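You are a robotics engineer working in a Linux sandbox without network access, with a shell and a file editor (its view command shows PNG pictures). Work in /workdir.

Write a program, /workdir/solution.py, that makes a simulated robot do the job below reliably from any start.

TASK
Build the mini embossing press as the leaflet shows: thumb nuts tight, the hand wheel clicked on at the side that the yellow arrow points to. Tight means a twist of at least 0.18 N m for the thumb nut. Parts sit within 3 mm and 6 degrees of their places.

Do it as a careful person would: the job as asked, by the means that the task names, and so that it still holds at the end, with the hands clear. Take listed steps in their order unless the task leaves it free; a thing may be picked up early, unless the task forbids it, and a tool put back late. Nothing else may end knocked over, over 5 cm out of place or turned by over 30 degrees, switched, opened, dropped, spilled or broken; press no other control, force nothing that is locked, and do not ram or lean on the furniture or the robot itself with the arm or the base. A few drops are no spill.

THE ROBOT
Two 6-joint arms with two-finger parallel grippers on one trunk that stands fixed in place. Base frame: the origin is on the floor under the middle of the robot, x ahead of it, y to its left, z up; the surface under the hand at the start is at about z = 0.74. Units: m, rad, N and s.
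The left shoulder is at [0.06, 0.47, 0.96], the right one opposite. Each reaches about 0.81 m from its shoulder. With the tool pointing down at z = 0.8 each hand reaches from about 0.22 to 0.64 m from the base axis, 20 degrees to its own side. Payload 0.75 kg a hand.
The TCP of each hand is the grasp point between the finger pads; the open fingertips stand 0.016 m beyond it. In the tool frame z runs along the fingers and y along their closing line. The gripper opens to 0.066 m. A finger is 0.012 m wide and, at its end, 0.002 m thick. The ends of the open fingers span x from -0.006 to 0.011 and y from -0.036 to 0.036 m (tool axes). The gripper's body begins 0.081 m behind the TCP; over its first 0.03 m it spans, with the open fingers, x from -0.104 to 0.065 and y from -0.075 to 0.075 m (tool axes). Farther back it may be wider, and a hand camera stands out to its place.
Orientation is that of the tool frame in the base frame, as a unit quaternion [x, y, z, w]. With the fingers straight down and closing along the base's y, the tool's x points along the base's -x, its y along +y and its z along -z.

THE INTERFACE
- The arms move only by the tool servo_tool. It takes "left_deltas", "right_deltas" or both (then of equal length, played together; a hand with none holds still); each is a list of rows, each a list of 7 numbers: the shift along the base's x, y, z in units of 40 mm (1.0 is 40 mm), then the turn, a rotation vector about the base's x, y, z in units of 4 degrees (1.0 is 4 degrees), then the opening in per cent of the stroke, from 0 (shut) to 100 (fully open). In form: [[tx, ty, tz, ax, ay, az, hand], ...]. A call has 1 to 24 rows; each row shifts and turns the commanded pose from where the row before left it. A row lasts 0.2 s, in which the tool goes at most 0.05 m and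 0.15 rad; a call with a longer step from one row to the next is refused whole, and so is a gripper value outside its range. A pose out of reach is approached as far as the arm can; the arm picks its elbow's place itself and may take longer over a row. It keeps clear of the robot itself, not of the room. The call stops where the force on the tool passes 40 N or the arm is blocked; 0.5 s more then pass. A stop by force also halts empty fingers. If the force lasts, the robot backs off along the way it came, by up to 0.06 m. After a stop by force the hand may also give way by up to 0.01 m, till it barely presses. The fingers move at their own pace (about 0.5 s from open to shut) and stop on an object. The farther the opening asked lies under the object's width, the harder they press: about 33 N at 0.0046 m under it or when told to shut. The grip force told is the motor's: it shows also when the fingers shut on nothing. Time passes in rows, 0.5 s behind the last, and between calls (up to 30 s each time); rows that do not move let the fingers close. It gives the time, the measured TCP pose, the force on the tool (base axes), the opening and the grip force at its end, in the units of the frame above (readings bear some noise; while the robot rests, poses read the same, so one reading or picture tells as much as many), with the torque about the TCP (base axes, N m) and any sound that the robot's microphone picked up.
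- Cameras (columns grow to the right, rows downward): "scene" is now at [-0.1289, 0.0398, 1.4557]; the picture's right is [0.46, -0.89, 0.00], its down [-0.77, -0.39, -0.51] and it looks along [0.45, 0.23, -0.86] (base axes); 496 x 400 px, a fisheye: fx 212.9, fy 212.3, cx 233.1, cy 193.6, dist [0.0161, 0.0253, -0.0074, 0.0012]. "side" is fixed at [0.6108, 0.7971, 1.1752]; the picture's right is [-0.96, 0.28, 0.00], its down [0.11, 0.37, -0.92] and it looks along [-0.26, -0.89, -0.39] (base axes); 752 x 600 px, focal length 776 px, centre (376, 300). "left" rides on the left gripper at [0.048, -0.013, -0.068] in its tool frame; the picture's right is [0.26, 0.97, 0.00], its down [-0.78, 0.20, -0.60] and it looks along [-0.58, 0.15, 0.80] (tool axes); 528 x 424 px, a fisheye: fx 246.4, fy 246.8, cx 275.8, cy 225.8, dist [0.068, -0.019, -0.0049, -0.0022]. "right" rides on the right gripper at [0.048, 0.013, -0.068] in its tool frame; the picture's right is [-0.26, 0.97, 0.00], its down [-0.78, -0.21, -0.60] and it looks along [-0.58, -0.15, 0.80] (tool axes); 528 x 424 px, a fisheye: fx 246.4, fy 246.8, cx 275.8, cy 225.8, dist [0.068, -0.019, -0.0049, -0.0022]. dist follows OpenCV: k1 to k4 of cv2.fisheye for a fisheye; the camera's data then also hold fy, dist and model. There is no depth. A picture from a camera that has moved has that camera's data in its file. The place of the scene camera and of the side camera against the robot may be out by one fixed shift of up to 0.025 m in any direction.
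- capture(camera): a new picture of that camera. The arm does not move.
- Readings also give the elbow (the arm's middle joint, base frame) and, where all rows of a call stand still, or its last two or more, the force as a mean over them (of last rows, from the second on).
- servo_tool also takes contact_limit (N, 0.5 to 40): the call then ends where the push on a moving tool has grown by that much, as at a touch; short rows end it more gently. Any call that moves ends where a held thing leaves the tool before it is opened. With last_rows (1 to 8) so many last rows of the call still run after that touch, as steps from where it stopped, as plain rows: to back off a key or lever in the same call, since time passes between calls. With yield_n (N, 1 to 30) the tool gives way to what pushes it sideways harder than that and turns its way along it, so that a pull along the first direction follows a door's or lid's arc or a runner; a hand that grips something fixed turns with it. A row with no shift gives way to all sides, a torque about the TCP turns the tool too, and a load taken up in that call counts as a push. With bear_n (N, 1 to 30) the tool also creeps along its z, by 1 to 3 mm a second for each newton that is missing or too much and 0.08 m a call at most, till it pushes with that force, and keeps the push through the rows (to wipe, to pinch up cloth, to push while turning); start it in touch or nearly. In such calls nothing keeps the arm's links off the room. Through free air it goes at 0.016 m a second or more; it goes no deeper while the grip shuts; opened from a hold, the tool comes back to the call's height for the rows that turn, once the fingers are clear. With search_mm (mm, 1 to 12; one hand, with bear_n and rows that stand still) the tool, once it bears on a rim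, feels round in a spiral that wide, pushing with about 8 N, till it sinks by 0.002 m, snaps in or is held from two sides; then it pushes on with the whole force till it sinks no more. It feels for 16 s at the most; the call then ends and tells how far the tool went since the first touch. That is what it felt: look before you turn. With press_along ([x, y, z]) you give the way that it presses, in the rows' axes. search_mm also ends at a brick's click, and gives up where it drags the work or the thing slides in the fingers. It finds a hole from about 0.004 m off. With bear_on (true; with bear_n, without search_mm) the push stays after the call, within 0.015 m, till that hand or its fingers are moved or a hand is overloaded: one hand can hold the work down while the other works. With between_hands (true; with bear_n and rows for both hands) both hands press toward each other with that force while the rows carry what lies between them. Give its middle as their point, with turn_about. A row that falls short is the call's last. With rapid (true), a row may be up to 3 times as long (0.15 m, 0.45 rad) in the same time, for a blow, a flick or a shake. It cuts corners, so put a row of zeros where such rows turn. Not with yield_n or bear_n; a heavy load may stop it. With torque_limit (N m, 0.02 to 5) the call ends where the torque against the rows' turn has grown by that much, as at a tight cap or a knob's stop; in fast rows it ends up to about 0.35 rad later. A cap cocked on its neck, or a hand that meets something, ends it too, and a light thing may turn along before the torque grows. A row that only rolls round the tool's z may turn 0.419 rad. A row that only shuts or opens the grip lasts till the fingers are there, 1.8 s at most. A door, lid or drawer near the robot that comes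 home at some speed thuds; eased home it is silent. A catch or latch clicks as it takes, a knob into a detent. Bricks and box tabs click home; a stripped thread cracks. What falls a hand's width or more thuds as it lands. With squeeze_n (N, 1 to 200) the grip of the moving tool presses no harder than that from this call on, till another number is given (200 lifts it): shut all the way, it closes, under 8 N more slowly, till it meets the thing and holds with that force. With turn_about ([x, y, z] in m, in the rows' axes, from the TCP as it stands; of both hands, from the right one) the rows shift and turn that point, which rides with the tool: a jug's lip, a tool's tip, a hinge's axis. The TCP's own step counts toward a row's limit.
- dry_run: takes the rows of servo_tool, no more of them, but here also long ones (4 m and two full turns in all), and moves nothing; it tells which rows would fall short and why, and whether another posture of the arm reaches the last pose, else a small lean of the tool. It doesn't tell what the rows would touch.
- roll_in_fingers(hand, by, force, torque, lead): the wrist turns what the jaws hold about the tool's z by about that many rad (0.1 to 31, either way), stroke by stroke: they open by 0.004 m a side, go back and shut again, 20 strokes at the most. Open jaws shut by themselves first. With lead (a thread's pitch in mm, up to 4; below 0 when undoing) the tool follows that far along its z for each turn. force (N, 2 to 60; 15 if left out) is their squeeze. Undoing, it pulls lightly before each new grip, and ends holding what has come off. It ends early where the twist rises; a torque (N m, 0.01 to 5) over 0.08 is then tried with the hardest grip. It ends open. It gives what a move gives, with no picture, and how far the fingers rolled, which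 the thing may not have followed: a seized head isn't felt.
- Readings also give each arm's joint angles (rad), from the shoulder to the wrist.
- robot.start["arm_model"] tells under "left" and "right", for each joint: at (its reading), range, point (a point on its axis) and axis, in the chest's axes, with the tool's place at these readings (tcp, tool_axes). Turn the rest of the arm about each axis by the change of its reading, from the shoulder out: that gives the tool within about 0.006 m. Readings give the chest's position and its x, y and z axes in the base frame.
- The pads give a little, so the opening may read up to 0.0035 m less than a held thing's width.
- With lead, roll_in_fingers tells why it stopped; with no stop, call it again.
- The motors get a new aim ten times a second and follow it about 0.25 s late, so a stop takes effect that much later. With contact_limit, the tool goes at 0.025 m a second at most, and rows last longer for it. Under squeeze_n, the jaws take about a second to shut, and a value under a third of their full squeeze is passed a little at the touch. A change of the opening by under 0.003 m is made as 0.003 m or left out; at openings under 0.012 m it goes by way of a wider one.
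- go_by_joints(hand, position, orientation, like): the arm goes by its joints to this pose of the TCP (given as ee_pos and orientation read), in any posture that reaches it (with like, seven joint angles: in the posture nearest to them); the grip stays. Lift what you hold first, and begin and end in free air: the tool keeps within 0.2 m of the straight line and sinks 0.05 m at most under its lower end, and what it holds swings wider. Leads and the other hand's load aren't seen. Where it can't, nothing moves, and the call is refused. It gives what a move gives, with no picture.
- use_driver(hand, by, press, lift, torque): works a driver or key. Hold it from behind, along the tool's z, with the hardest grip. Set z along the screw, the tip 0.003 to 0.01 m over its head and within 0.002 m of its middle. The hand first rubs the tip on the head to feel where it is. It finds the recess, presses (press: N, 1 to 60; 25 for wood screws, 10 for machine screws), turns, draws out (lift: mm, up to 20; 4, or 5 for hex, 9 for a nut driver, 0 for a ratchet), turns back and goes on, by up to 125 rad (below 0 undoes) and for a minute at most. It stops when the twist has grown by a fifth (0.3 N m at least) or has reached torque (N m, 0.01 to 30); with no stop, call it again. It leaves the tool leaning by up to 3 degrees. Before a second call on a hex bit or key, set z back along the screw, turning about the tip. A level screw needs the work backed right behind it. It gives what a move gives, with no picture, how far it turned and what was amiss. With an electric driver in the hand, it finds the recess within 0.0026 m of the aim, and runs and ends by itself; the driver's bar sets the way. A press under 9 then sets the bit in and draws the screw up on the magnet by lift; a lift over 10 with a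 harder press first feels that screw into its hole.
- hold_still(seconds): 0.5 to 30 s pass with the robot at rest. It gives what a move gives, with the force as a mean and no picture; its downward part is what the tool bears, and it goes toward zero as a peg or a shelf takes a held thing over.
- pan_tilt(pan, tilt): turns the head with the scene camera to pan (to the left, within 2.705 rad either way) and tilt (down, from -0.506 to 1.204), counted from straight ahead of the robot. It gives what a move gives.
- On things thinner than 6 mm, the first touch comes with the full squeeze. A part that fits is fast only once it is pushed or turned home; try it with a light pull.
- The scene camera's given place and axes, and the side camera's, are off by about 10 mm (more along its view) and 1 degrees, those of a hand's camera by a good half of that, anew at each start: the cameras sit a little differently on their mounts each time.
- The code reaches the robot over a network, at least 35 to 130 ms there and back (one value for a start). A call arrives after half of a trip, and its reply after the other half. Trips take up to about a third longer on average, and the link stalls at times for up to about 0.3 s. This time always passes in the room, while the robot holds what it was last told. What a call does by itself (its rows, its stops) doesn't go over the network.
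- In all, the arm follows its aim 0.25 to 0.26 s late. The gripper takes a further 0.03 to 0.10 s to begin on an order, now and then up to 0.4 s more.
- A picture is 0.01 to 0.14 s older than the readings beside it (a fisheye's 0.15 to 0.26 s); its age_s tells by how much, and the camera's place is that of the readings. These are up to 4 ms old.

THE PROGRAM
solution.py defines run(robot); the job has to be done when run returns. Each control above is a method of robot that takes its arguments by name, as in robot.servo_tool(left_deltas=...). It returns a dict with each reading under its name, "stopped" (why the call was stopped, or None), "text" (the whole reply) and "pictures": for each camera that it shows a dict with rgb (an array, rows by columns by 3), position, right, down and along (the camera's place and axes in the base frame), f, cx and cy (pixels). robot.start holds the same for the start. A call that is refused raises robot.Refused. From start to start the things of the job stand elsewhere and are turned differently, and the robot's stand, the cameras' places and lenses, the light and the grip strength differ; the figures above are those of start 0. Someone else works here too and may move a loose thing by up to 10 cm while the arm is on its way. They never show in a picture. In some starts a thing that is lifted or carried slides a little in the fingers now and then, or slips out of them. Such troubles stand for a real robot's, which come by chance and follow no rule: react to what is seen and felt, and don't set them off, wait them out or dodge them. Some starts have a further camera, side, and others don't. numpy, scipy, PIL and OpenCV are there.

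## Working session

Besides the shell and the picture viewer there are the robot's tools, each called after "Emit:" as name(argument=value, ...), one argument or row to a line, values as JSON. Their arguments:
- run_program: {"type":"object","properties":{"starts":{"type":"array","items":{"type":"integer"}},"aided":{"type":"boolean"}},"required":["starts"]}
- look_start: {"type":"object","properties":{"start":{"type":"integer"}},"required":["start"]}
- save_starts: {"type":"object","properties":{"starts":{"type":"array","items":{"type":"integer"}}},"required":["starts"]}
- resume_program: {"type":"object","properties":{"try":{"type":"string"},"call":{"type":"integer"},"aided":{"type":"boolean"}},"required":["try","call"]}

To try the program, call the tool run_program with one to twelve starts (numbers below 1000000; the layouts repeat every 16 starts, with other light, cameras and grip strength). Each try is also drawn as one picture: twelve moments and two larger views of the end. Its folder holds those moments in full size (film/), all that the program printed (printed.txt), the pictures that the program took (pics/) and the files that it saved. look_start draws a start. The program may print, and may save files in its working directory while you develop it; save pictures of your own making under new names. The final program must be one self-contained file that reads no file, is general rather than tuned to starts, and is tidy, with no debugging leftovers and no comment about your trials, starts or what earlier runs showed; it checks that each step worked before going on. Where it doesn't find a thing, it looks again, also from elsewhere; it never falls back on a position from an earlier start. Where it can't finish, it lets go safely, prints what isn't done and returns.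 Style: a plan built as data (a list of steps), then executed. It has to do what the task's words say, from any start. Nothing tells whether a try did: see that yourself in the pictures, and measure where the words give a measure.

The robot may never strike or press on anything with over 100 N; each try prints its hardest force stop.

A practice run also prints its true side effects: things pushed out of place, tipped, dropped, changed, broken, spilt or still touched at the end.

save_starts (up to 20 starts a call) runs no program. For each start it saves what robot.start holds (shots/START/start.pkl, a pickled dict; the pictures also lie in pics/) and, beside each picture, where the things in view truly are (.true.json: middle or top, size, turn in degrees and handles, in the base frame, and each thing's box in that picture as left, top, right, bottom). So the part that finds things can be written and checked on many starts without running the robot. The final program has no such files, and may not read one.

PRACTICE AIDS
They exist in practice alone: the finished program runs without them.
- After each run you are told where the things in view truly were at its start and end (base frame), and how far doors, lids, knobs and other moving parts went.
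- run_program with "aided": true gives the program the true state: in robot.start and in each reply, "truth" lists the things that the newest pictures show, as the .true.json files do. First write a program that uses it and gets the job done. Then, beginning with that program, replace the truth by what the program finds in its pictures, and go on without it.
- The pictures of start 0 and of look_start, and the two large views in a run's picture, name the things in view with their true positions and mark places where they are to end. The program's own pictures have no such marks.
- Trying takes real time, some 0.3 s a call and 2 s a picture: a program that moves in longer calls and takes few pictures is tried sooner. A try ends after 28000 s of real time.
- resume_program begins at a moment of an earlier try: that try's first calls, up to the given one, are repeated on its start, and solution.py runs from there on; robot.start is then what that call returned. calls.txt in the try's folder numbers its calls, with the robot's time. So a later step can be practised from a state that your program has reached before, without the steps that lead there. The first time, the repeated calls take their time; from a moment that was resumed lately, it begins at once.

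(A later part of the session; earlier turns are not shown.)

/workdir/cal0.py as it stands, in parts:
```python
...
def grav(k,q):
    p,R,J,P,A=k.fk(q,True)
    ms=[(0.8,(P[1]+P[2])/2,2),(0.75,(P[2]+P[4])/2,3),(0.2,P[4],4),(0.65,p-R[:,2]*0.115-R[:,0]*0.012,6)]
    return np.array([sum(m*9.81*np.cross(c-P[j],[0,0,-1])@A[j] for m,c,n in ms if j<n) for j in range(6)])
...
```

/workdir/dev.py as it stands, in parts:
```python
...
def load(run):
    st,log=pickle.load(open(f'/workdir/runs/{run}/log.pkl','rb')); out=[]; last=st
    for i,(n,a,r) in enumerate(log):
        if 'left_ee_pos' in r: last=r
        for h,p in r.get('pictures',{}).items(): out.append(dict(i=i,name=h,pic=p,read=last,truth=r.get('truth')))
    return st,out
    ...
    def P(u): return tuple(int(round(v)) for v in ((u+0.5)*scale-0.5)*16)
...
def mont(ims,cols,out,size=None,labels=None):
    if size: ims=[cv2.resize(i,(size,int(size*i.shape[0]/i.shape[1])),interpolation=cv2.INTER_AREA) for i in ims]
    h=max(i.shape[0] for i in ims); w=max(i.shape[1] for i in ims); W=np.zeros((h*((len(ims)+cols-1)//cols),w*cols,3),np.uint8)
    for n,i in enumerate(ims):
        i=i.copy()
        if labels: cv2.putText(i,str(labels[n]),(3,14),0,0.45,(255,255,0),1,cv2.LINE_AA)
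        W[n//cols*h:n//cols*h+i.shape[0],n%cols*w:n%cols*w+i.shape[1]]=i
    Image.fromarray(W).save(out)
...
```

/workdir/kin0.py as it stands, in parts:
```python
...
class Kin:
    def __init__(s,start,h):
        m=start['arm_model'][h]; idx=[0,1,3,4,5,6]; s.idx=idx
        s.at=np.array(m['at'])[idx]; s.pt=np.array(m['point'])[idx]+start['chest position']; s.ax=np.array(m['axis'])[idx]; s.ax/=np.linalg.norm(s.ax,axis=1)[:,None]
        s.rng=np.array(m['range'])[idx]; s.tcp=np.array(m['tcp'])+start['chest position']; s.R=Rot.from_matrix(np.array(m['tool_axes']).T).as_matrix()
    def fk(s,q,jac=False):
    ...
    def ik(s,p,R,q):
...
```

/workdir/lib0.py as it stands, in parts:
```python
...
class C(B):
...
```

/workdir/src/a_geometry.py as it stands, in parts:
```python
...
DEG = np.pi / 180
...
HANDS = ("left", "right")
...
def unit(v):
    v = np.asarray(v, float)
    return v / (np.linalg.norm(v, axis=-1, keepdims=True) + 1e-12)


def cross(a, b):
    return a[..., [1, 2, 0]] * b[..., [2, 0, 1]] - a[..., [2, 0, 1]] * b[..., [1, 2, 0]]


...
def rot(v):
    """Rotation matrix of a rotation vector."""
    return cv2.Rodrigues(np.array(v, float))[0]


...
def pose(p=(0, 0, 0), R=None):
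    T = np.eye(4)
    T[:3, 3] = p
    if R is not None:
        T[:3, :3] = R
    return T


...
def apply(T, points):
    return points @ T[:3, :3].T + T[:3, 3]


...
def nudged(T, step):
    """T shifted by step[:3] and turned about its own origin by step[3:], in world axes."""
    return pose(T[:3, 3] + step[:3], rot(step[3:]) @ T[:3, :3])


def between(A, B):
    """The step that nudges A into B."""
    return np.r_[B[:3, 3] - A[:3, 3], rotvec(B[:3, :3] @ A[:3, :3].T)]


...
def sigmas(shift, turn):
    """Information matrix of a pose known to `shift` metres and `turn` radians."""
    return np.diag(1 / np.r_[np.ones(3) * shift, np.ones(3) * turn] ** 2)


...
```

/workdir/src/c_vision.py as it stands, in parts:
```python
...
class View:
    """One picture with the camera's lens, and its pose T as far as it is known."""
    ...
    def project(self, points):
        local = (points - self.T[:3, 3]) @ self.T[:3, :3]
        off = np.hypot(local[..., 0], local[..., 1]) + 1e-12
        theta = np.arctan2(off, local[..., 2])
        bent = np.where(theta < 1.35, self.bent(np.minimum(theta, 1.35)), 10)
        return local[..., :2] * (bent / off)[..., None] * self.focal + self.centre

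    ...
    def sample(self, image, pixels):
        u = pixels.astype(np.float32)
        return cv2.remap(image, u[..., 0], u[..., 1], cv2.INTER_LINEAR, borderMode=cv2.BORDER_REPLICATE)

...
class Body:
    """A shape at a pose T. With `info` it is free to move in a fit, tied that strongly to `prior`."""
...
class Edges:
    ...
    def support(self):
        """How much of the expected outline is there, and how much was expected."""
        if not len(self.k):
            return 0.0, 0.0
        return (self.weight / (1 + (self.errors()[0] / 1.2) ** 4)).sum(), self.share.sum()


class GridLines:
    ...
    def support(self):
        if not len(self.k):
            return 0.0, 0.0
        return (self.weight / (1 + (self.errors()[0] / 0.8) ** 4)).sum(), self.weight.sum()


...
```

View /workdir/v/a.png

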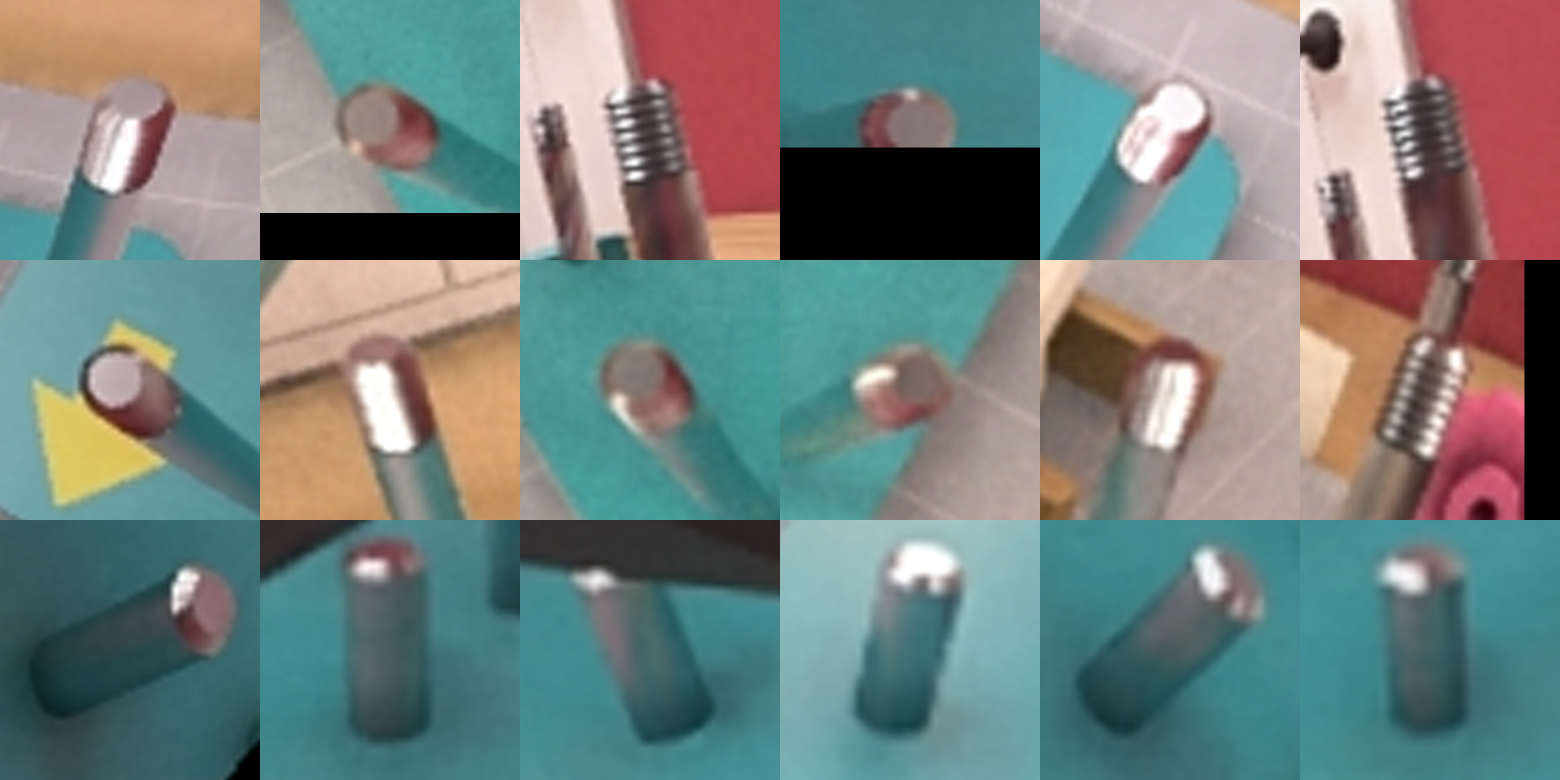

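```bash
cd /workdir; cat > t3.py <<'E'
from dev import *
from kin0 import Kin
from cal0 import grav
from scipy.optimize import least_squares
st,pics=load('006_start10'); d,vt,bt=pickle.load(open('runs/006_start10/bundle2.pkl','rb')); vt=dict(vt)
for h in HANDS:
    k=Kin(st,h); C=[]
    for p in pics:
        if p['name']!=h or p['i'] in (14,54,90): continue
        v=View(p['pic']); r=p['read']; tool=pose(r[h+'_ee_pos'],Rotation.from_quat(r[h+'_orientation']).as_matrix())
        C.append(dict(i=p['i'],told=v.told,tool=tool,T=vt[p['i']],q0=np.array(r[h+'_joint angles'])[k.idx],F=np.r_[r[h+'_mean force'],r[h+'_moment']]))
    Ms=[inv(c['tool'])@c['told'] for c in C]; M=pose(np.mean([m[:3,3] for m in Ms],0),Rotation.from_matrix([m[:3,:3] for m in Ms]).mean().as_matrix())
    print('mount spread',np.std([between(M,m) for m in Ms],0)*1000)
    for c in C:
        t=c['told']@inv(M); c['q']=k.ik(t[:3,3],t[:3,:3],c['q0']); c['g']=grav(k,c['q']); c['tau']=k.fk(c['q'],True)[2].T@c['F']
    print('q-q0',np.mean([c['q']-c['q0'] for c in C],0)*1000,np.std([c['q']-c['q0'] for c in C],0)*1000)
    print('raw err',np.mean([between(c['told'],c['T']) for c in C],0)*1000,np.std([between(c['told'],c['T']) for c in C],0)*1000)
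    def model(x,c):
        q=c['q']+x[:6]+x[12:18]*c['g']+x[18:24]*np.tanh(c['g']/0.03)+x[30:36]*(c['q']-qm)+x[36:42]*np.tanh(c['tau']/np.array([.1,1,1,.03,.1,.03]))
        p,R=k.fk(q); return nudged(pose(p,R),np.r_[x[24:27]+np.cross(x[27:30],p-k.pt[1]),x[27:30]])@pose(x[6:9],rot(x[9:12]))@M
    qm=np.mean([c['q'] for c in C],0)
    for label,use in (('off+mount',[]),('+flex',[2]),('+lash',[3]),('+base',[4]),('+scale',[5]),('+dirlash',[6]),('flex+lash',[2,3]),('flex+base',[2,4]),('all',[2,3,4,5,6])):
        sig=np.full(42,1e-7); sig[:12]=np.r_[[.05]*6,[.01]*3,[.01]*3]
        for u in use: sig[6*u:6*u+6]=0.02
        def res(z): x=z*sig; return np.concatenate([z*0.5]+[between(model(x,c),c['T'])/np.r_[[5e-4]*3,[2e-3]*3] for c in C])
        z=least_squares(res,np.zeros(42),loss='soft_l1',f_scale=2).x; x=z*sig; E=np.array([between(model(x,c),c['T']) for c in C])
        print(h,label,'rms',np.sqrt((E**2).mean(0))*1000,'off',np.degrees(x[:6]),'mount',x[6:12]*1000)
        for u in use: print('      ',u,x[6*u:6*u+6]*1000)
    for c,e in zip(C,E): print(c['i'],e*1000,c['q'],c['g']) if np.abs(e[:3]).max()>0.001 else 0
E
python t3.py
```

```text
mount spread [0.35 0.24 0.17 0.85 0.75 0.87]
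q-q0 [-0.05  0.85  0.2  -0.55  0.13 -0.08] [0.99 0.81 1.07 2.16 1.27 2.27]
raw err [  0.28  -4.63  -3.92  40.34 -44.77 -72.8 ] [ 4.26  6.49  1.95 22.97 27.97 15.61]
left off+mount rms [1.48 1.95 1.12 5.16 3.23 1.66] off [ 1.06  1.67 -1.92 -4.67  2.1  -0.32] mount [10.06 -2.43 -3.53  5.35 11.11  0.22]
left +flex rms [1.48 1.8  0.69 4.34 3.38 1.35] off [ 1.09  2.42 -2.   -4.57  2.12 -0.38] mount [ 9.86 -2.05 -4.75  4.6   7.7   0.26]
       2 [ 0.   -1.22 -0.98 -4.61 11.51 40.7 ]
left +lash rms [1.73 1.96 0.78 2.12 1.26 1.04] off [ 1.09  1.33 -1.97 -4.58  2.14 -0.43] mount [10.07 -2.82 -1.6   6.71  3.41  0.29]
       3 [ 0.    3.68 -5.41 -0.05 17.63  0.8 ]
left +base rms [0.19 0.25 0.16 1.41 1.06 0.88] off [-1.1   0.49  0.17 -4.54  2.12 -0.19] mount [10.92 -1.97 -0.34  5.72  2.11  0.13]
       4 [  8.28  -4.68   1.79  -1.56  -5.79 -41.16]
left +scale rms [0.71 0.8  0.85 2.92 2.82 2.69] off [ 1.08  2.2  -2.65 -4.55  1.79 -0.44] mount [10.42 -2.08 -4.84  5.76  5.16  0.3 ]
       5 [-14.9    4.94  16.33   0.69  17.41   0.92]
left +dirlash rms [1.49 1.96 1.07 4.74 3.32 1.46] off [ 1.06  1.63 -1.91 -4.68  2.08 -0.32] mount [10.11 -2.59 -3.22  5.66 10.88  0.22]
       6 [-0.11 -1.16 -0.93  0.41  2.22 -0.63]
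left flex+lash rms [1.48 1.65 0.89 2.62 1.95 1.01] off [ 1.08  1.43 -1.43 -4.54  2.12 -0.46] mount [10.52 -2.56 -2.43  6.45  3.8   0.31]
       2 [ 0.    0.22 -4.46 -0.73 -5.13 -0.44]
       3 [ 0.    3.95 -3.96 -0.32 17.97  1.22]
left flex+base rms [0.19 0.25 0.17 1.39 0.98 0.87] off [-1.27  0.41  0.19 -4.56  2.12 -0.19] mount [10.84 -1.98 -0.2   5.76  1.68  0.13]
       2 [-0.    0.1   0.09 10.65  2.36 -6.08]
       4 [  8.3   -4.72   1.72  -1.62  -5.81 -44.  ]
left all rms [0.2  0.22 0.14 1.36 0.75 0.8 ] off [ 0.95 -0.17  0.07 -4.55  2.11 -0.21] mount [10.84 -1.99 -0.32  6.19  1.64  0.15]
       2 [-0.    1.63 -0.54  8.34  0.36 -0.1 ]
       3 [-0.   -0.49  0.21 -0.3   5.31 -1.58]
       4 [ 8.25 -4.9   0.23 -2.5  -6.03 -5.09]
       5 [ 0.82 -3.83  2.71  0.55  0.74  0.45]
       6 [ 0.11  0.14 -0.41 -0.18  0.4  -0.3 ]
mount spread [0.22 0.35 0.19 0.92 0.59 0.7 ]
q-q0 [-0.08  1.18 -0.81  0.41  0.51 -0.28] [0.95 0.92 1.01 3.74 0.86 3.89]
raw err [ 11.63   7.11  -1.92  22.64  -5.64 -16.89] [ 4.23  4.05  2.58 15.64 15.75  1.82]
right off+mount rms [0.6  1.36 0.61 1.86 2.31 1.28] off [-0.63  0.4  -0.75  0.35  1.68  0.18] mount [-6.51 -1.    5.47 -6.25  1.55  0.13]
right +flex rms [0.55 1.38 0.52 1.92 2.09 1.11] off [-0.63  0.61 -0.8   0.31  1.69  0.2 ] mount [-6.54 -0.92  5.36 -6.31  0.57  0.15]
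       2 [-0.   -0.42 -0.15 -7.23  6.77 31.08]
right +lash rms [0.61 1.4  0.55 1.59 2.11 1.1 ] off [-0.63  0.28 -0.7   0.32  1.7   0.21] mount [-6.41 -1.02  6.14 -5.92  0.29  0.15]
       3 [-0.    0.76 -1.94  0.    4.2   1.21]
right +base rms [0.41 0.37 0.27 1.3  1.73 1.07] off [-0.27 -0.24  0.04  0.21  1.69  0.56] mount [-6.29 -0.64  5.41 -3.16 -0.63  0.39]
       4 [ 5.23  0.8  -0.99  0.99  1.66 -0.16]
right +scale rms [0.61 1.01 0.52 1.71 2.35 2.05] off [-0.61  0.56 -0.89  0.32  1.64  0.22] mount [-6.6  -0.94  4.76 -6.02  0.35  0.16]
       5 [-5.63 -3.29  1.08  0.67  1.28  0.34]
right +dirlash rms [0.6  1.34 0.6  1.9  2.27 1.29] off [-0.63  0.39 -0.75  0.36  1.67  0.17] mount [-6.51 -1.    5.52 -6.16  1.57  0.13]
       6 [ 0.35 -0.16  0.21  0.09  0.04 -0.11]
right flex+lash rms [0.55 1.37 0.54 1.7  2.06 1.1 ] off [-0.63  0.4  -0.62  0.3   1.7   0.22] mount [-6.38 -0.9   5.82 -6.28  0.55  0.16]
       2 [  0.    -0.21  -0.71 -40.33   3.74   0.06]
       3 [-0.    1.14 -1.73  2.09  2.42  2.41]
right flex+base rms [0.42 0.35 0.26 1.37 1.6  1.04] off [-0.25 -0.5   0.11  0.21  1.69  0.56] mount [-6.33 -0.62  5.61 -3.17 -0.55  0.39]
       2 [0.   0.32 0.1  2.32 2.97 6.33]
       4 [ 5.43  0.95 -1.39  0.88  1.76 -0.51]
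right all rms [0.39 0.34 0.26 1.25 1.6  0.86] off [-0.25 -1.2   0.61  0.21  1.79  0.54] mount [-6.26 -0.67  5.29 -3.08 -0.02  0.38]
       2 [-0.    1.99 -2.85 -9.87 -7.37  0.13]
       3 [-0.   -3.33  1.69 -0.06  7.41  0.49]
       4 [ 5.77  1.43 -3.06  0.6   1.78 -0.62]
       5 [  1.27 -10.47  -4.98   0.65  -4.71   0.45]
       6 [ 0.12  0.19  0.   -0.29 -0.07  0.27]
182 [ 1.06  0.42  0.46 -2.27  7.07 -0.46] [ 0.64  0.59  1.56 -3.06 -0.28  3.06] [ 0.    7.68  3.43 -0.01 -0.41  0.  ]
200 [-1.26  0.33 -0.03 -1.03 -2.79 -2.92] [ 1.15  0.53  1.88 -3.03 -0.04  3.03] [ 0.    6.81  2.83 -0.   -0.4   0.  ]
236 [-1.13  1.17 -0.05 -0.18 -0.84 -1.43] [ 0.9   0.49  1.96 -3.    0.01  3.  ] [ 0.   6.5  2.7  0.  -0.4  0. ]
```

```bash
cd /workdir; ls runs/007_start10/pics/*.png | tr '\n' ' '; python - <<'E'
from dev import *
st,pics=load('007_start10')
ims=[p['pic']['rgb'][::-1,::-1] for p in pics if p['name']=='right'][4:9]+[p['pic']['rgb'][0:424,100:628] for p in pics if p['name']=='side'][:4]
mont([np.clip((i/255.)**0.6*255,0,255).astype(np.uint8) for i in ims],3,'v/a.png')
E
```

```text
runs/007_start10/pics/000_left.png runs/007_start10/pics/000_right.png runs/007_start10/pics/000_scene.png runs/007_start10/pics/000_side.png runs/007_start10/pics/006_left.png runs/007_start10/pics/008_right.png runs/007_start10/pics/012_left.png runs/007_start10/pics/015_right.png runs/007_start10/pics/019_left.png runs/007_start10/pics/021_right.png runs/007_start10/pics/026_left.png runs/007_start10/pics/029_right.png runs/007_start10/pics/037_right.png runs/007_start10/pics/038_side.png runs/007_start10/pics/043_right.png runs/007_start10/pics/044_side.png runs/007_start10/pics/049_right.png runs/007_start10/pics/050_side.png runs/007_start10/pics/055_right.png runs/007_start10/pics/056_side.png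 runs/007_start10/pics/060_right.png runs/007_start10/pics/062_side.png runs/007_start10/pics/068_left.png runs/007_start10/pics/073_left.png runs/007_start10/pics/080_left.png 
```

View /workdir/v/a.png

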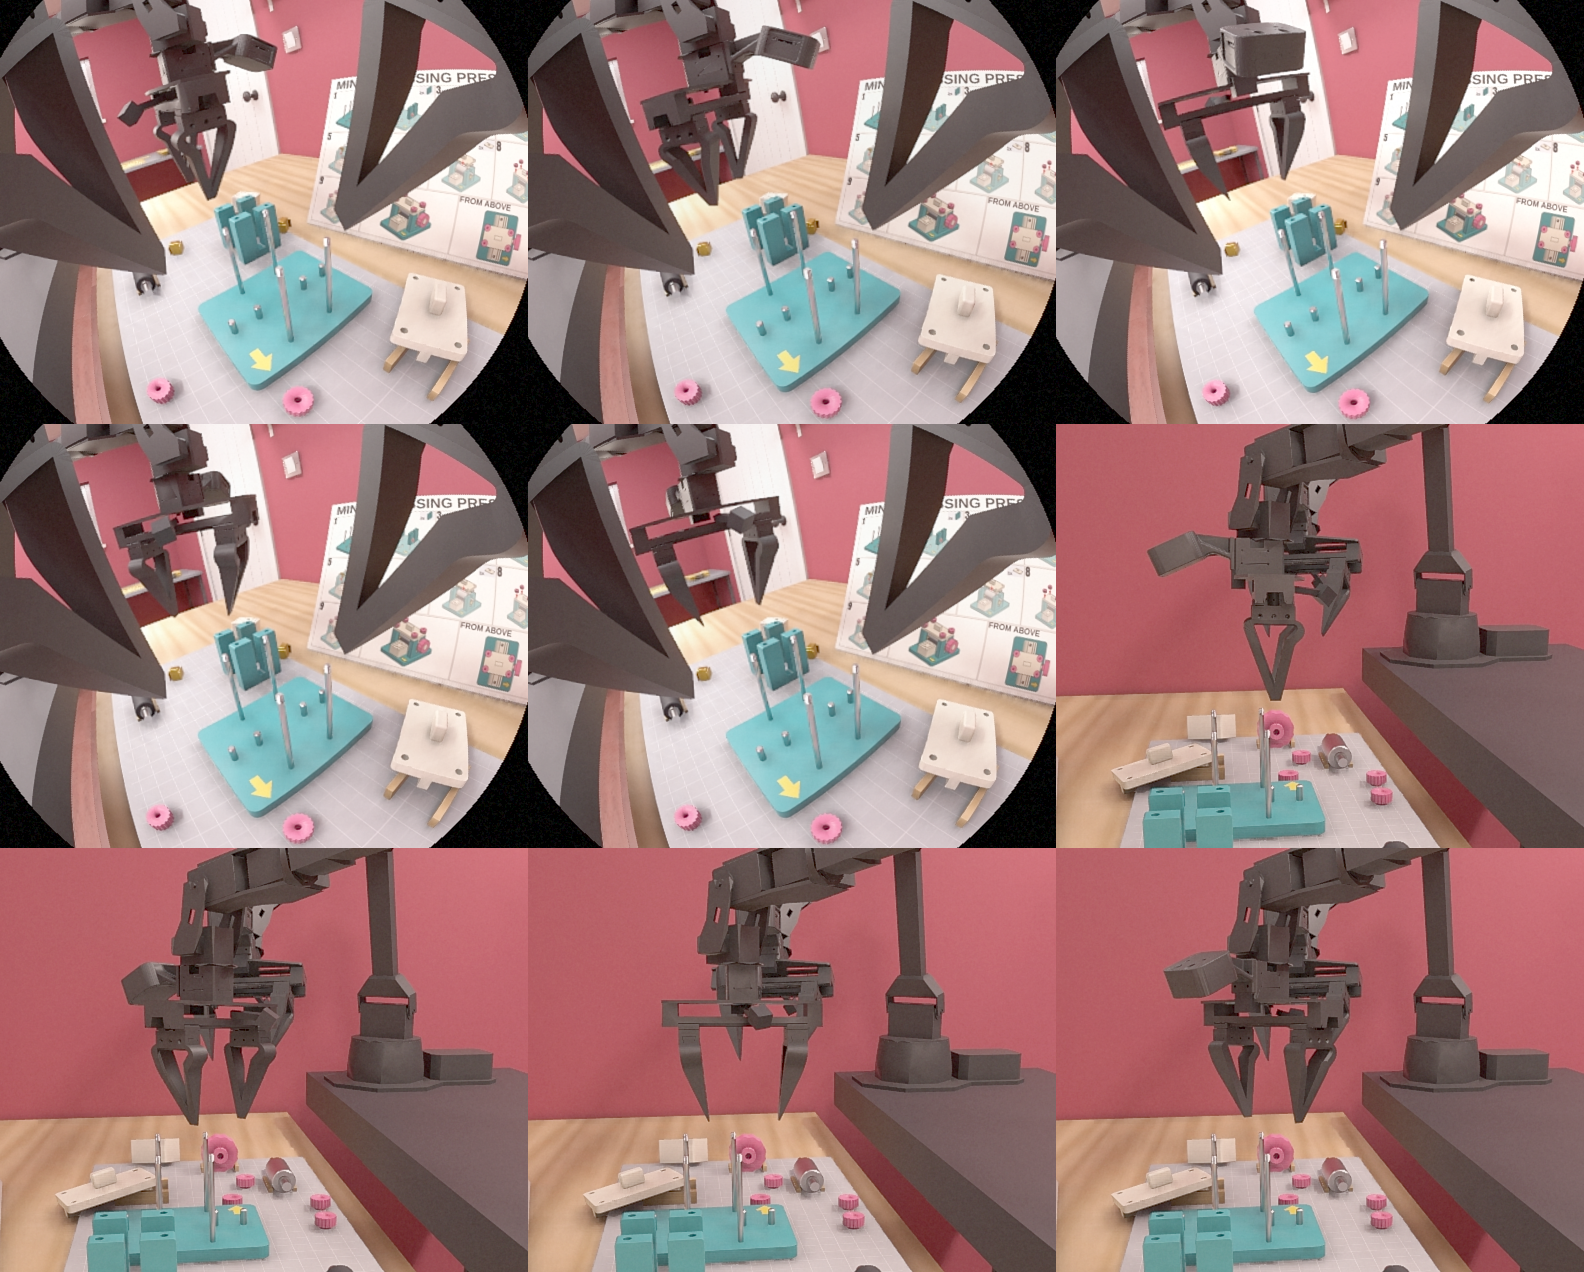

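```bash
cd /workdir; cat > src/d_arm.py <<'E'
# ---------------------------------------------------------------- one arm's geometry

TOOL_AT_ZERO = np.array([[0.0, 0, 1], [0, 1, 0], [-1, 0, 0]])
DOWN = np.diag([-1.0, 1, -1])
ERROR_SIGMAS = np.r_[[0.01, 0.01, 0.01, 0.06, 0.06, 0.02], [0.012] * 3, [0.005, 0.005, 0.04],
                     [0.008] * 3, [0.008] * 3]


def about(axis, a):
    """Rotation matrices about a coordinate axis, for an angle or an array of them."""
    a = np.asarray(a, float)
    R = np.zeros(a.shape + (3, 3))
    i, j = (axis + 1) % 3, (axis + 2) % 3
    R[..., axis, axis] = 1
    R[..., i, i] = R[..., j, j] = np.cos(a)
    R[..., j, i] = np.sin(a)
    R[..., i, j] = -np.sin(a)
    return R


def told_pose(reply, hand):
    return pose(reply[hand + "_ee_pos"], Rotation.from_quat(reply[hand + "_orientation"]).as_matrix())


class Arm:
    """Six joints: waist, shoulder, elbow, and a wrist that rolls, pitches and rolls.

    `chain` and `joints` convert between joint angles and the pose that the robot tells.
    `tool` and `solve` do the same for the true pose in the world, using `error`: the joints'
    offsets, a shift and turn of the arm's foot, and a shift and turn of the camera on its mount.
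    These are learnt from every picture that shows where the camera is."""

    def __init__(self, start, hand):
        model = start["arm_model"][hand]
        used = [i for i, (low, high) in enumerate(model["range"]) if high > low]
        points = np.array(model["point"])[used]
        self.limits = np.array(model["range"])[used]
        self.sense = np.sign(model["axis"][used[0]][2])
        self.shoulder = points[1] + start["chest position"]
        upper = points[2] - points[1]
        self.upper, self.fore = np.linalg.norm(upper), np.linalg.norm(points[4] - points[2])
        self.hand = np.linalg.norm(model["tcp"] - points[4])
        heading = about(2, self.sense * model["at"][used[0]]) @ X
        self.crook = np.arctan2(upper @ heading, upper[2]) - model["at"][used[1]]
        self.mount = inv(told_pose(start, hand)) @ View(start["pictures"][hand]).told
        self.error = np.zeros(len(ERROR_SIGMAS))
        self.fixes = []

    def chain(self, q, places=False):
        waist = about(2, self.sense * q[0])
        fore = waist @ about(1, q[1] + q[2] - np.pi / 2)
        rolled = fore @ about(0, self.sense * q[3])
        R = rolled @ about(1, q[4]) @ about(0, self.sense * q[5]) @ TOOL_AT_ZERO
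        elbow = self.shoulder + waist @ about(1, q[1] + self.crook) @ Z * self.upper
        wrist = elbow + fore[:, 0] * self.fore
        T = pose(wrist + R[:, 2] * self.hand, R)
        if not places:
            return T
        axes = np.array([Z * self.sense, waist[:, 1], waist[:, 1], fore[:, 0] * self.sense,
                         rolled[:, 1], R[:, 2] * self.sense])
        return T, np.array([self.shoulder, self.shoulder, elbow, wrist, wrist, wrist]), axes

    def jacobian(self, q):
        T, places, axes = self.chain(q, True)
        return np.vstack([cross(axes, T[:3, 3] - places).T, axes.T])

    def joints(self, T):
        """Joint angles for one told pose or many, elbow up and wrist pitched down; NaN out of reach."""
        R = T[..., :3, :3]
        wrist = T[..., :3, 3] - R[..., 2] * self.hand - self.shoulder
        heading = np.arctan2(wrist[..., 1], wrist[..., 0])
        span = np.linalg.norm(wrist, axis=-1)
        with np.errstate(invalid="ignore"):
            lift = np.arccos((span ** 2 + self.upper ** 2 - self.fore ** 2) / (2 * span * self.upper))
            bend = np.arccos((span ** 2 - self.upper ** 2 - self.fore ** 2) / (2 * self.upper * self.fore))
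        lean = np.arccos(wrist[..., 2] / span) - lift
        fore = about(2, heading) @ about(1, lean + bend - np.pi / 2)
        W = np.swapaxes(fore, -1, -2) @ R @ TOOL_AT_ZERO.T
        return np.stack([self.sense * heading, lean - self.crook, bend + self.crook,
                         self.sense * np.arctan2(W[..., 1, 0], -W[..., 2, 0]),
                         np.arccos(np.clip(W[..., 0, 0], -1, 1)),
                         self.sense * np.arctan2(W[..., 0, 1], W[..., 0, 2])], -1)

    def foot(self, error):
        R = rot(error[9:12])
        return pose(self.shoulder + error[6:9] - R @ self.shoulder, R)

    def tool(self, q, error=None):
        error = self.error if error is None else error
        return self.foot(error) @ self.chain(q + error[:6])

    def solve(self, T):
        return self.joints(inv(self.foot(self.error)) @ T) - self.error[:6]

    def eye(self, error=None):
        """The camera's pose in the tool's frame."""
        return nudged(self.mount, (self.error if error is None else error)[12:])

    def camera(self, q, error=None):
        return self.tool(q, error) @ self.eye(error)

    def comfort(self, q):
        """How far (rad) the joints are from their stops, a straight elbow and a straight wrist."""
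        room = np.minimum(q - self.limits[:, 0], self.limits[:, 1] - q).min(-1)
        room = np.minimum(room, np.minimum(q[..., 2] - self.crook - 0.22, q[..., 4] - 0.2))
        return np.nan_to_num(np.minimum(room, 1.75 - np.abs(q[..., 3])), nan=-1)

    def calibrate(self, rounds=2):
        """Fit `error` to the fixes: joint angles, the camera's pose there, and its information matrix."""
        for _ in range(rounds):
            H = np.diag(1 / ERROR_SIGMAS ** 2)
            g = -H @ self.error
            for q, T, info in self.fixes:
                tool, places, axes = self.chain(q + self.error[:6], True)
                at, R = (tool @ self.eye())[:3, 3], tool[:3, :3]
                J = np.zeros((6, len(self.error)))
                J[:, :6] = np.vstack([cross(axes, at - places).T, axes.T])
                J[:, 6:12] = np.eye(6)
                J[:3, 9:12] = cross(np.eye(3), at - self.shoulder).T
                J[:3, 12:15] = J[3:, 15:] = R
                miss = between(self.camera(q), T)
                weight = info / (1 + miss @ info @ miss / 30)
                H += J.T @ weight @ J
                g += J.T @ weight @ miss
            self.error = self.error + np.linalg.solve(H, g)
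E
cat > t4.py <<'E'
from dev import *
st,pics=load('006_start10'); d,vt,bt=pickle.load(open('runs/006_start10/bundle2.pkl','rb')); vt=dict(vt)
A={h:Arm(st,h) for h in HANDS}
for h,a in A.items():
    print(a.shoulder,a.upper,a.fore,a.hand,a.crook,a.sense,a.mount[:3,3]*1000)
    for p in pics:
        if p['name']==h:
            q=a.joints(told_pose(p['read'],h)); dq=q-np.array(p['read'][h+'_joint angles'])[[0,1,3,4,5,6]]
            if q[4]>0.2 and np.abs(dq).max()<0.1: a.fixes.append((q,vt[p['i']],sigmas(0.0004,0.002)))
    print(dq*1000)
    a.calibrate(12); print(a.error*1000); E=np.array([between(a.camera(q),T) for q,T,_ in a.fixes]); print(np.median(np.abs(E),0)*1500)
pickle.dump({h:a.error for h,a in A.items()},open('cal10.pkl','wb'))
S={k:m(d) for k,m in MAKERS.items()}; bodies=[Body(S[k],T) for k,T in bt]
st,pics=load('007_start10'); side=[p for p in pics if p['name']=='side']
v=View(side[0]['pic'],None,sigmas(0.02,0.03)); ss,_=fit([v],bodies,[v],(24,24,16,16,12,8,6,4,3,3),bodies); print(between(v.told,v.T)*1000,np.sum([s.support() for s in ss],0))
ims=[]
for p,ax in ((side[0],0),(side[2],1)):
    w=View(p['pic'],v.T); a=A['left']; T=a.tool(a.joints(told_pose(p['read'],'left'))); print(T[:3,:3].T@unit(T[:3,3]-v.T[:3,3]))
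    for off in ((35,0) if ax==0 else (0,)):
        U,W=np.meshgrid(np.arange(-125,95,0.33),np.arange(-230,25,0.33)); P=np.zeros(U.shape+(3,)); P[...,ax]=U; P[...,2]=W; P[...,1-ax]=off
        im=w.sample(w.image,w.project(apply(T,P*MM))); im=np.clip((im/255)**0.6*300,0,255).astype(np.uint8)
        for g in range(-120,95,20): x=int((g+125)/0.33); im[:,x]=(im[:,x]*0.5+[0,127,0]); cv2.putText(im,str(g),(x,12),0,0.4,(255,255,0))
        for g in range(-220,25,20): y=int((g+230)/0.33); im[y]=(im[y]*0.5+[0,127,0]); cv2.putText(im,str(g),(0,y),0,0.4,(255,255,0))
        ims.append(im)
mont(ims,3,'v/a.png')
E
python t4.py
```

```text
[0.06 0.47 0.96] 0.30588620433095703 0.299966281438431 0.19971634885506995 0.19592193289472626 -1.0 [ 47.83 -12.19 -67.3 ]
[   -0.18     1.02     0.09 -3147.12   743.3   3146.63]
[  1.33   4.49   1.8  -78.43  38.1   -3.37   8.18  -4.2    1.06   3.56  -3.38 -21.29  10.45  -1.86  -1.54   7.27   1.11   0.5 ]
[0.21 0.17 0.08 1.13 0.38 0.61]
[ 0.06 -0.47  0.96] 0.30582954402738793 0.3000714748189171 0.19972728907187418 0.19570928531098664 1.0 [ 47.29  13.47 -68.39]
[    1.75     1.1      1.45  3137.41   961.11 -3135.35]
[-0.46 11.1   4.12  8.59 12.1   3.25  5.35  2.83 -0.65  0.17 -1.15 -7.32 -6.25 -1.75  0.2  -5.25 -2.25  0.52]
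[0.1  0.08 0.25 1.95 1.67 0.91]
[  5.8   -6.04 -10.92   0.72   2.13   0.27] [842.92 926.15]
[ 0.03 -0.99  0.1 ]
[-0.99 -0.03  0.11]
```

View /workdir/v/a.png

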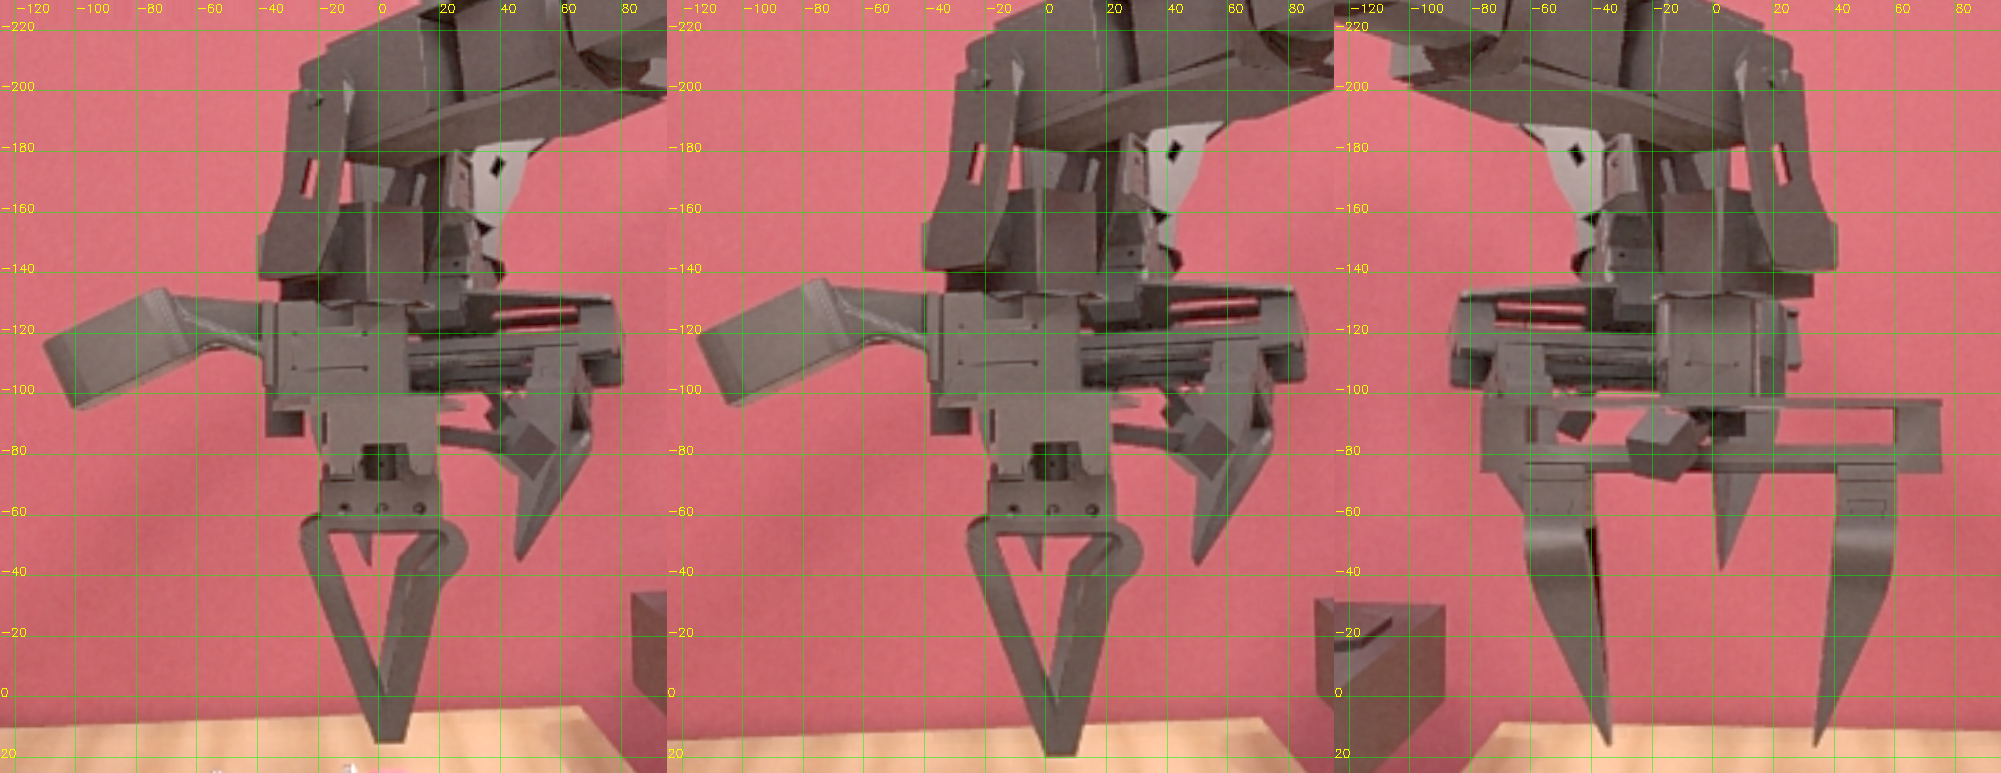

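```bash
cd /workdir; cat > t5.py <<'E'
from dev import *
rows={h:[] for h in HANDS}
for run in ('004_start10','005_start10','006_start10','007_start10'):
    st,log=pickle.load(open(f'runs/{run}/log.pkl','rb'))
    for h in HANDS:
        a=Arm(st,h); cmd=told_pose(st,h); qp=a.joints(cmd); qcp=qp; dirn=np.zeros(6)
        for n,k,r in log:
            if n not in('servo_tool','hold_still'): 
                if n!='capture': break
                continue
            for row in k.get(h+'_deltas',[]): cmd=nudged(cmd,np.r_[np.array(row[:3])*0.04,np.array(row[3:6])*4*DEG])
            if r['stopped'] or 'reach' in r['text'] or set(k)-{'left_deltas','right_deltas','seconds'}: break
            q=a.joints(told_pose(r,h)); qc=a.joints(cmd); qr=np.array(r[h+'_joint angles'])[[0,1,3,4,5,6]]
            if np.abs(q-qr).max()>0.1: continue
            F=np.r_[r.get(h+'_mean force',r[h+'_wrist_force']),r[h+'_moment']]
            T,P,Ax=a.chain(q,True)
            rows[h].append(np.r_[qc-q,a.jacobian(q).T@F,q,qc-qcp,int(run[:3]),n=='hold_still',h+'_deltas' in k]); qcp=qc
def basis(q):
    a=q[:,1]+0.196; b=q[:,1]+q[:,2]-np.pi/2
    up=np.sin(a); fo=np.cos(b); ha=np.cos(b)*np.cos(q[:,4])-np.sin(b)*np.sin(q[:,4])*np.cos(q[:,3])
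    return up,fo,ha
for h in HANDS:
    R=np.array(rows[h]); print(h,len(R)); lag,tau,q,dq=R[:,:6],R[:,6:12],R[:,12:18],R[:,18:24]; up,fo,ha=basis(q)
    for j in range(6):
        A=np.c_[tau[:,j],up,fo,ha,np.ones(len(R))]; x=np.linalg.lstsq(A,lag[:,j],rcond=None)[0]; print(j,'K',1/x[0],'coef',x[1:]*1000,'res',np.std(A@x-lag[:,j])*1000,'sd',np.std(lag[:,j])*1000)
    for j in range(6):
        for sg in (1,-1):
            m=(dq[:,j]*sg>0.04)&(R[:,-1]>0)
            if m.sum()<6: continue
            A=np.c_[up,fo,ha,np.ones(len(R))][m]; x=np.linalg.lstsq(A,lag[m,j],rcond=None)[0]; print('  ',j,sg,m.sum(),'mean',lag[m,j].mean()*1000,'sd',lag[m,j].std()*1000,'coef',x*1000,'res',np.std(A@x-lag[m,j])*1000,'tau',tau[m,j].mean(),tau[m,j].std())
pickle.dump(rows,open('lag.pkl','wb'))
E
python t5.py | sed -E 's/([0-9]\.[0-9]{2})[0-9]+/\1/g'; cat runs/005_start10/solution.py | tail -32
```

```text
left 287
0 K -102.62 coef [-4.05  3.14 11.55 -1.95] res 3.81 sd 6.49
1 K nan coef [nan nan nan nan] res nan sd nan
2 K nan coef [nan nan nan nan] res nan sd nan
3 K nan coef [nan nan nan nan] res nan sd nan
4 K nan coef [nan nan nan nan] res nan sd nan
5 K nan coef [nan nan nan nan] res nan sd nan
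   0 1 8 mean 4.26 sd 5.83 coef [ -9.34 -25.62  10.02  29.96] res 1.69 tau -0.16 0.37
   1 1 19 mean 9.37 sd 5.85 coef [ -3.66 -29.17  -4.11  37.56] res 3.31 tau -0.16 0.95
   1 -1 9 mean -15.62 sd 9.02 coef [-32.21 -28.4   -8.14  25.55] res 3.57 tau 1.46 0.72
   2 1 11 mean -2.71 sd 4.80 coef [-13.82  -8.62  -1.51  11.59] res 3.40 tau -1.50 0.63
   2 -1 9 mean -19.31 sd 5.89 coef [-57.1   40.86 -16.89 -16.83] res 3.98 tau 2.14 1.01
   4 1 9 mean 13.01 sd 11.91 coef [ 25.43  15.25  22.01 -23.67] res 7.55 tau 0.07 1.25
   4 -1 12 mean -1.78 sd 10.33 coef [ 12.86   3.91  17.07 -17.21] res 9.23 tau 0.22 0.98
   5 1 12 mean 12.44 sd 29.15 coef [  79.21 -103.02   59.47   41.03] res 24.14 tau 0.02 0.04
   5 -1 10 mean -9.33 sd 34.32 coef [-304.54  328.18  -20.73 -101.7 ] res 23.84 tau -0.00 0.04
right 288
0 K -1441.81 coef [ -22.57 -320.27  -11.04  315.12] res 1.42 sd 2.92
1 K 543.25 coef [   53.13  4111.44   565.77 -4020.76] res 1.54 sd 3.30
2 K -412.95 coef [ -21.75 -243.57  -27.15  246.49] res 1.48 sd 3.10
3 K -19401.82 coef [  -27.02 -1267.77  -179.29  1230.49] res 1.40 sd 2.28
4 K -612.10 coef [   42.64  1050.91   100.22 -1044.25] res 1.22 sd 3.67
5 K -61.88 coef [  -35.62 -1502.37  -168.6   1473.31] res 3.03 sd 4.50
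        r = getattr(s.r, name)(**k)
        if 'left_ee_pos' in r: s.last = r
        s.log.append((name, k, r))
        return r
    def rows(s, h, dp, dr, step=0.03, astep=0.12, n=None):
        n = n or int(max(1, np.ceil(np.linalg.norm(dp)/step), np.ceil(np.linalg.norm(dr)/astep)))
        return [list(np.asarray(dp)/n/0.04)+list(np.degrees(dr)/n/4)+[s.grip[h]] for _ in range(n)]
    def go(s, h, p, R=None, **k):
        p0, R0 = s.pose(h)
        dr = np.zeros(3) if R is None else Rot.from_matrix(R@R0.T).as_rotvec()
        rows = s.rows(h, np.asarray(p)-p0, dr, k.pop('step',0.03))
        for i in range(0, len(rows), 24):
            r = s.call('servo_tool', **{h+'_deltas': [[float(x) for x in q] for q in rows[i:i+24]]}, **k)
        p1,R1=s.pose(h)
        print('go',h,np.round(p,4),'->',p1,'err',np.round((p1-p)*1000,1), 'rot', None if R is None else np.round(np.degrees(Rot.from_matrix(R1@R.T).as_rotvec()),1), r['stopped'], r[h+'_wrist_force'], list(r.get('pictures',{})))
        return r
    def save(s):
        pickle.dump((s.r.start, s.log), open('log.pkl','wb'))
def run(robot):
    b = B(robot)
    r=b.go('right',[0.35,-0.35,1.0],DOWN)
    b.go('left',[0.45,0.15,0.95],DOWN)
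    def mv(d,n=1,**k):
        r=b.call('servo_tool',left_deltas=[[d[0]/40/n,d[1]/40/n,d[2]/40/n]+[x/4/n for x in (d[3:] or [0,0,0])]+[100]]*n,**k)
        print(d,r['t'],r['left_ee_pos'],r['left_joint angles'],r['left_wrist_force'])
    for i in range(4): mv([0,0,0])
    r=b.call('hold_still',seconds=3); print(r['left_ee_pos'])
    for ax in range(6):
        for sg,n in ((1,8),(-1,16),(1,8)):
            for i in range(n):
                d=[0]*6; d[ax]=sg*(2 if ax<3 else 0.5); mv(d)
    b.save()
```

```bash
cd /workdir; cat > x1.py <<'E'
import pickle, time
def run(robot):
    st=robot.start; log=[]; A={h:Arm(st,h) for h in HANDS}; cmd={h:told_pose(st,h) for h in HANDS}; rng=np.random.default_rng(1)
    def call(n,**k):
        r=getattr(robot,n)(**k); log.append((n,k,r)); return r
    def move(goal,n=None,still=0):
        q0={h:A[h].joints(cmd[h]) for h in HANDS}
        n=n or int(min(22,max(2,max(np.abs(goal[h]-q0[h]).sum() for h in HANDS)/0.1)))
        k={}
        for h in HANDS:
            rows=[]
            for t in np.arange(1,n+1)/n:
                T=A[h].chain(q0[h]+(goal[h]-q0[h])*t); s=between(cmd[h],T); cmd[h]=T
                rows.append([float(v) for v in np.r_[s[:3]/0.04,s[3:]/DEG/4,100]])
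            k[h+'_deltas']=rows+[[0,0,0,0,0,0,100]]*still
        return call('servo_tool',**k)
    call('servo_tool',left_deltas=[[0,0,0,0,0,0,100]]*3,right_deltas=[[0,0,0,0,0,0,100]]*3)
    move({h:A[h].joints(pose([0.4,0.3*s,0.97],DOWN)) for h,s in zip(HANDS,(1,-1))},12)
    t0=time.time()
    for i in range(26):
        goal={}
        for h,s in zip(HANDS,(1,-1)):
            while True:
                p=np.array([rng.uniform(0.3,0.56),s*rng.uniform(0.17,0.4),rng.uniform(0.89,0.98)])
                if i%2: p[:2]=[rng.uniform(0.48,0.58),s*rng.uniform(0.13,0.2)]
                az=np.arctan2(*(p-A[h].shoulder)[1::-1])
                q=A[h].joints(pose(p,rot(Z*az)@rot(-Y*rng.uniform(0,0.5))@rot(X*rng.uniform(-.3,.3))@rot(Z*rng.uniform(-1,1))@DOWN))
                if A[h].comfort(q)>0.1 and np.abs(q-A[h].joints(cmd[h])).sum()<2.2: break
            goal[h]=q
        move(goal)
        call('hold_still',seconds=1.0)
        sg=rng.choice([-1,1],6)
        for amp in (np.array([.03,.045,.045,.05,.05,.05]),0.004,0.002):
            goal={h:goal[h]+sg*amp for h in HANDS}; move(goal,2,2 if i%3==0 else 0)
        if i%4==0: call('hold_still',seconds=5.0)
    print('real',time.time()-t0)
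    pickle.dump((st,log),open('log.pkl','wb'))
E
cat src/a_geometry.py src/c_vision.py src/d_arm.py x1.py > solution.py
```

```text
(no output)
```

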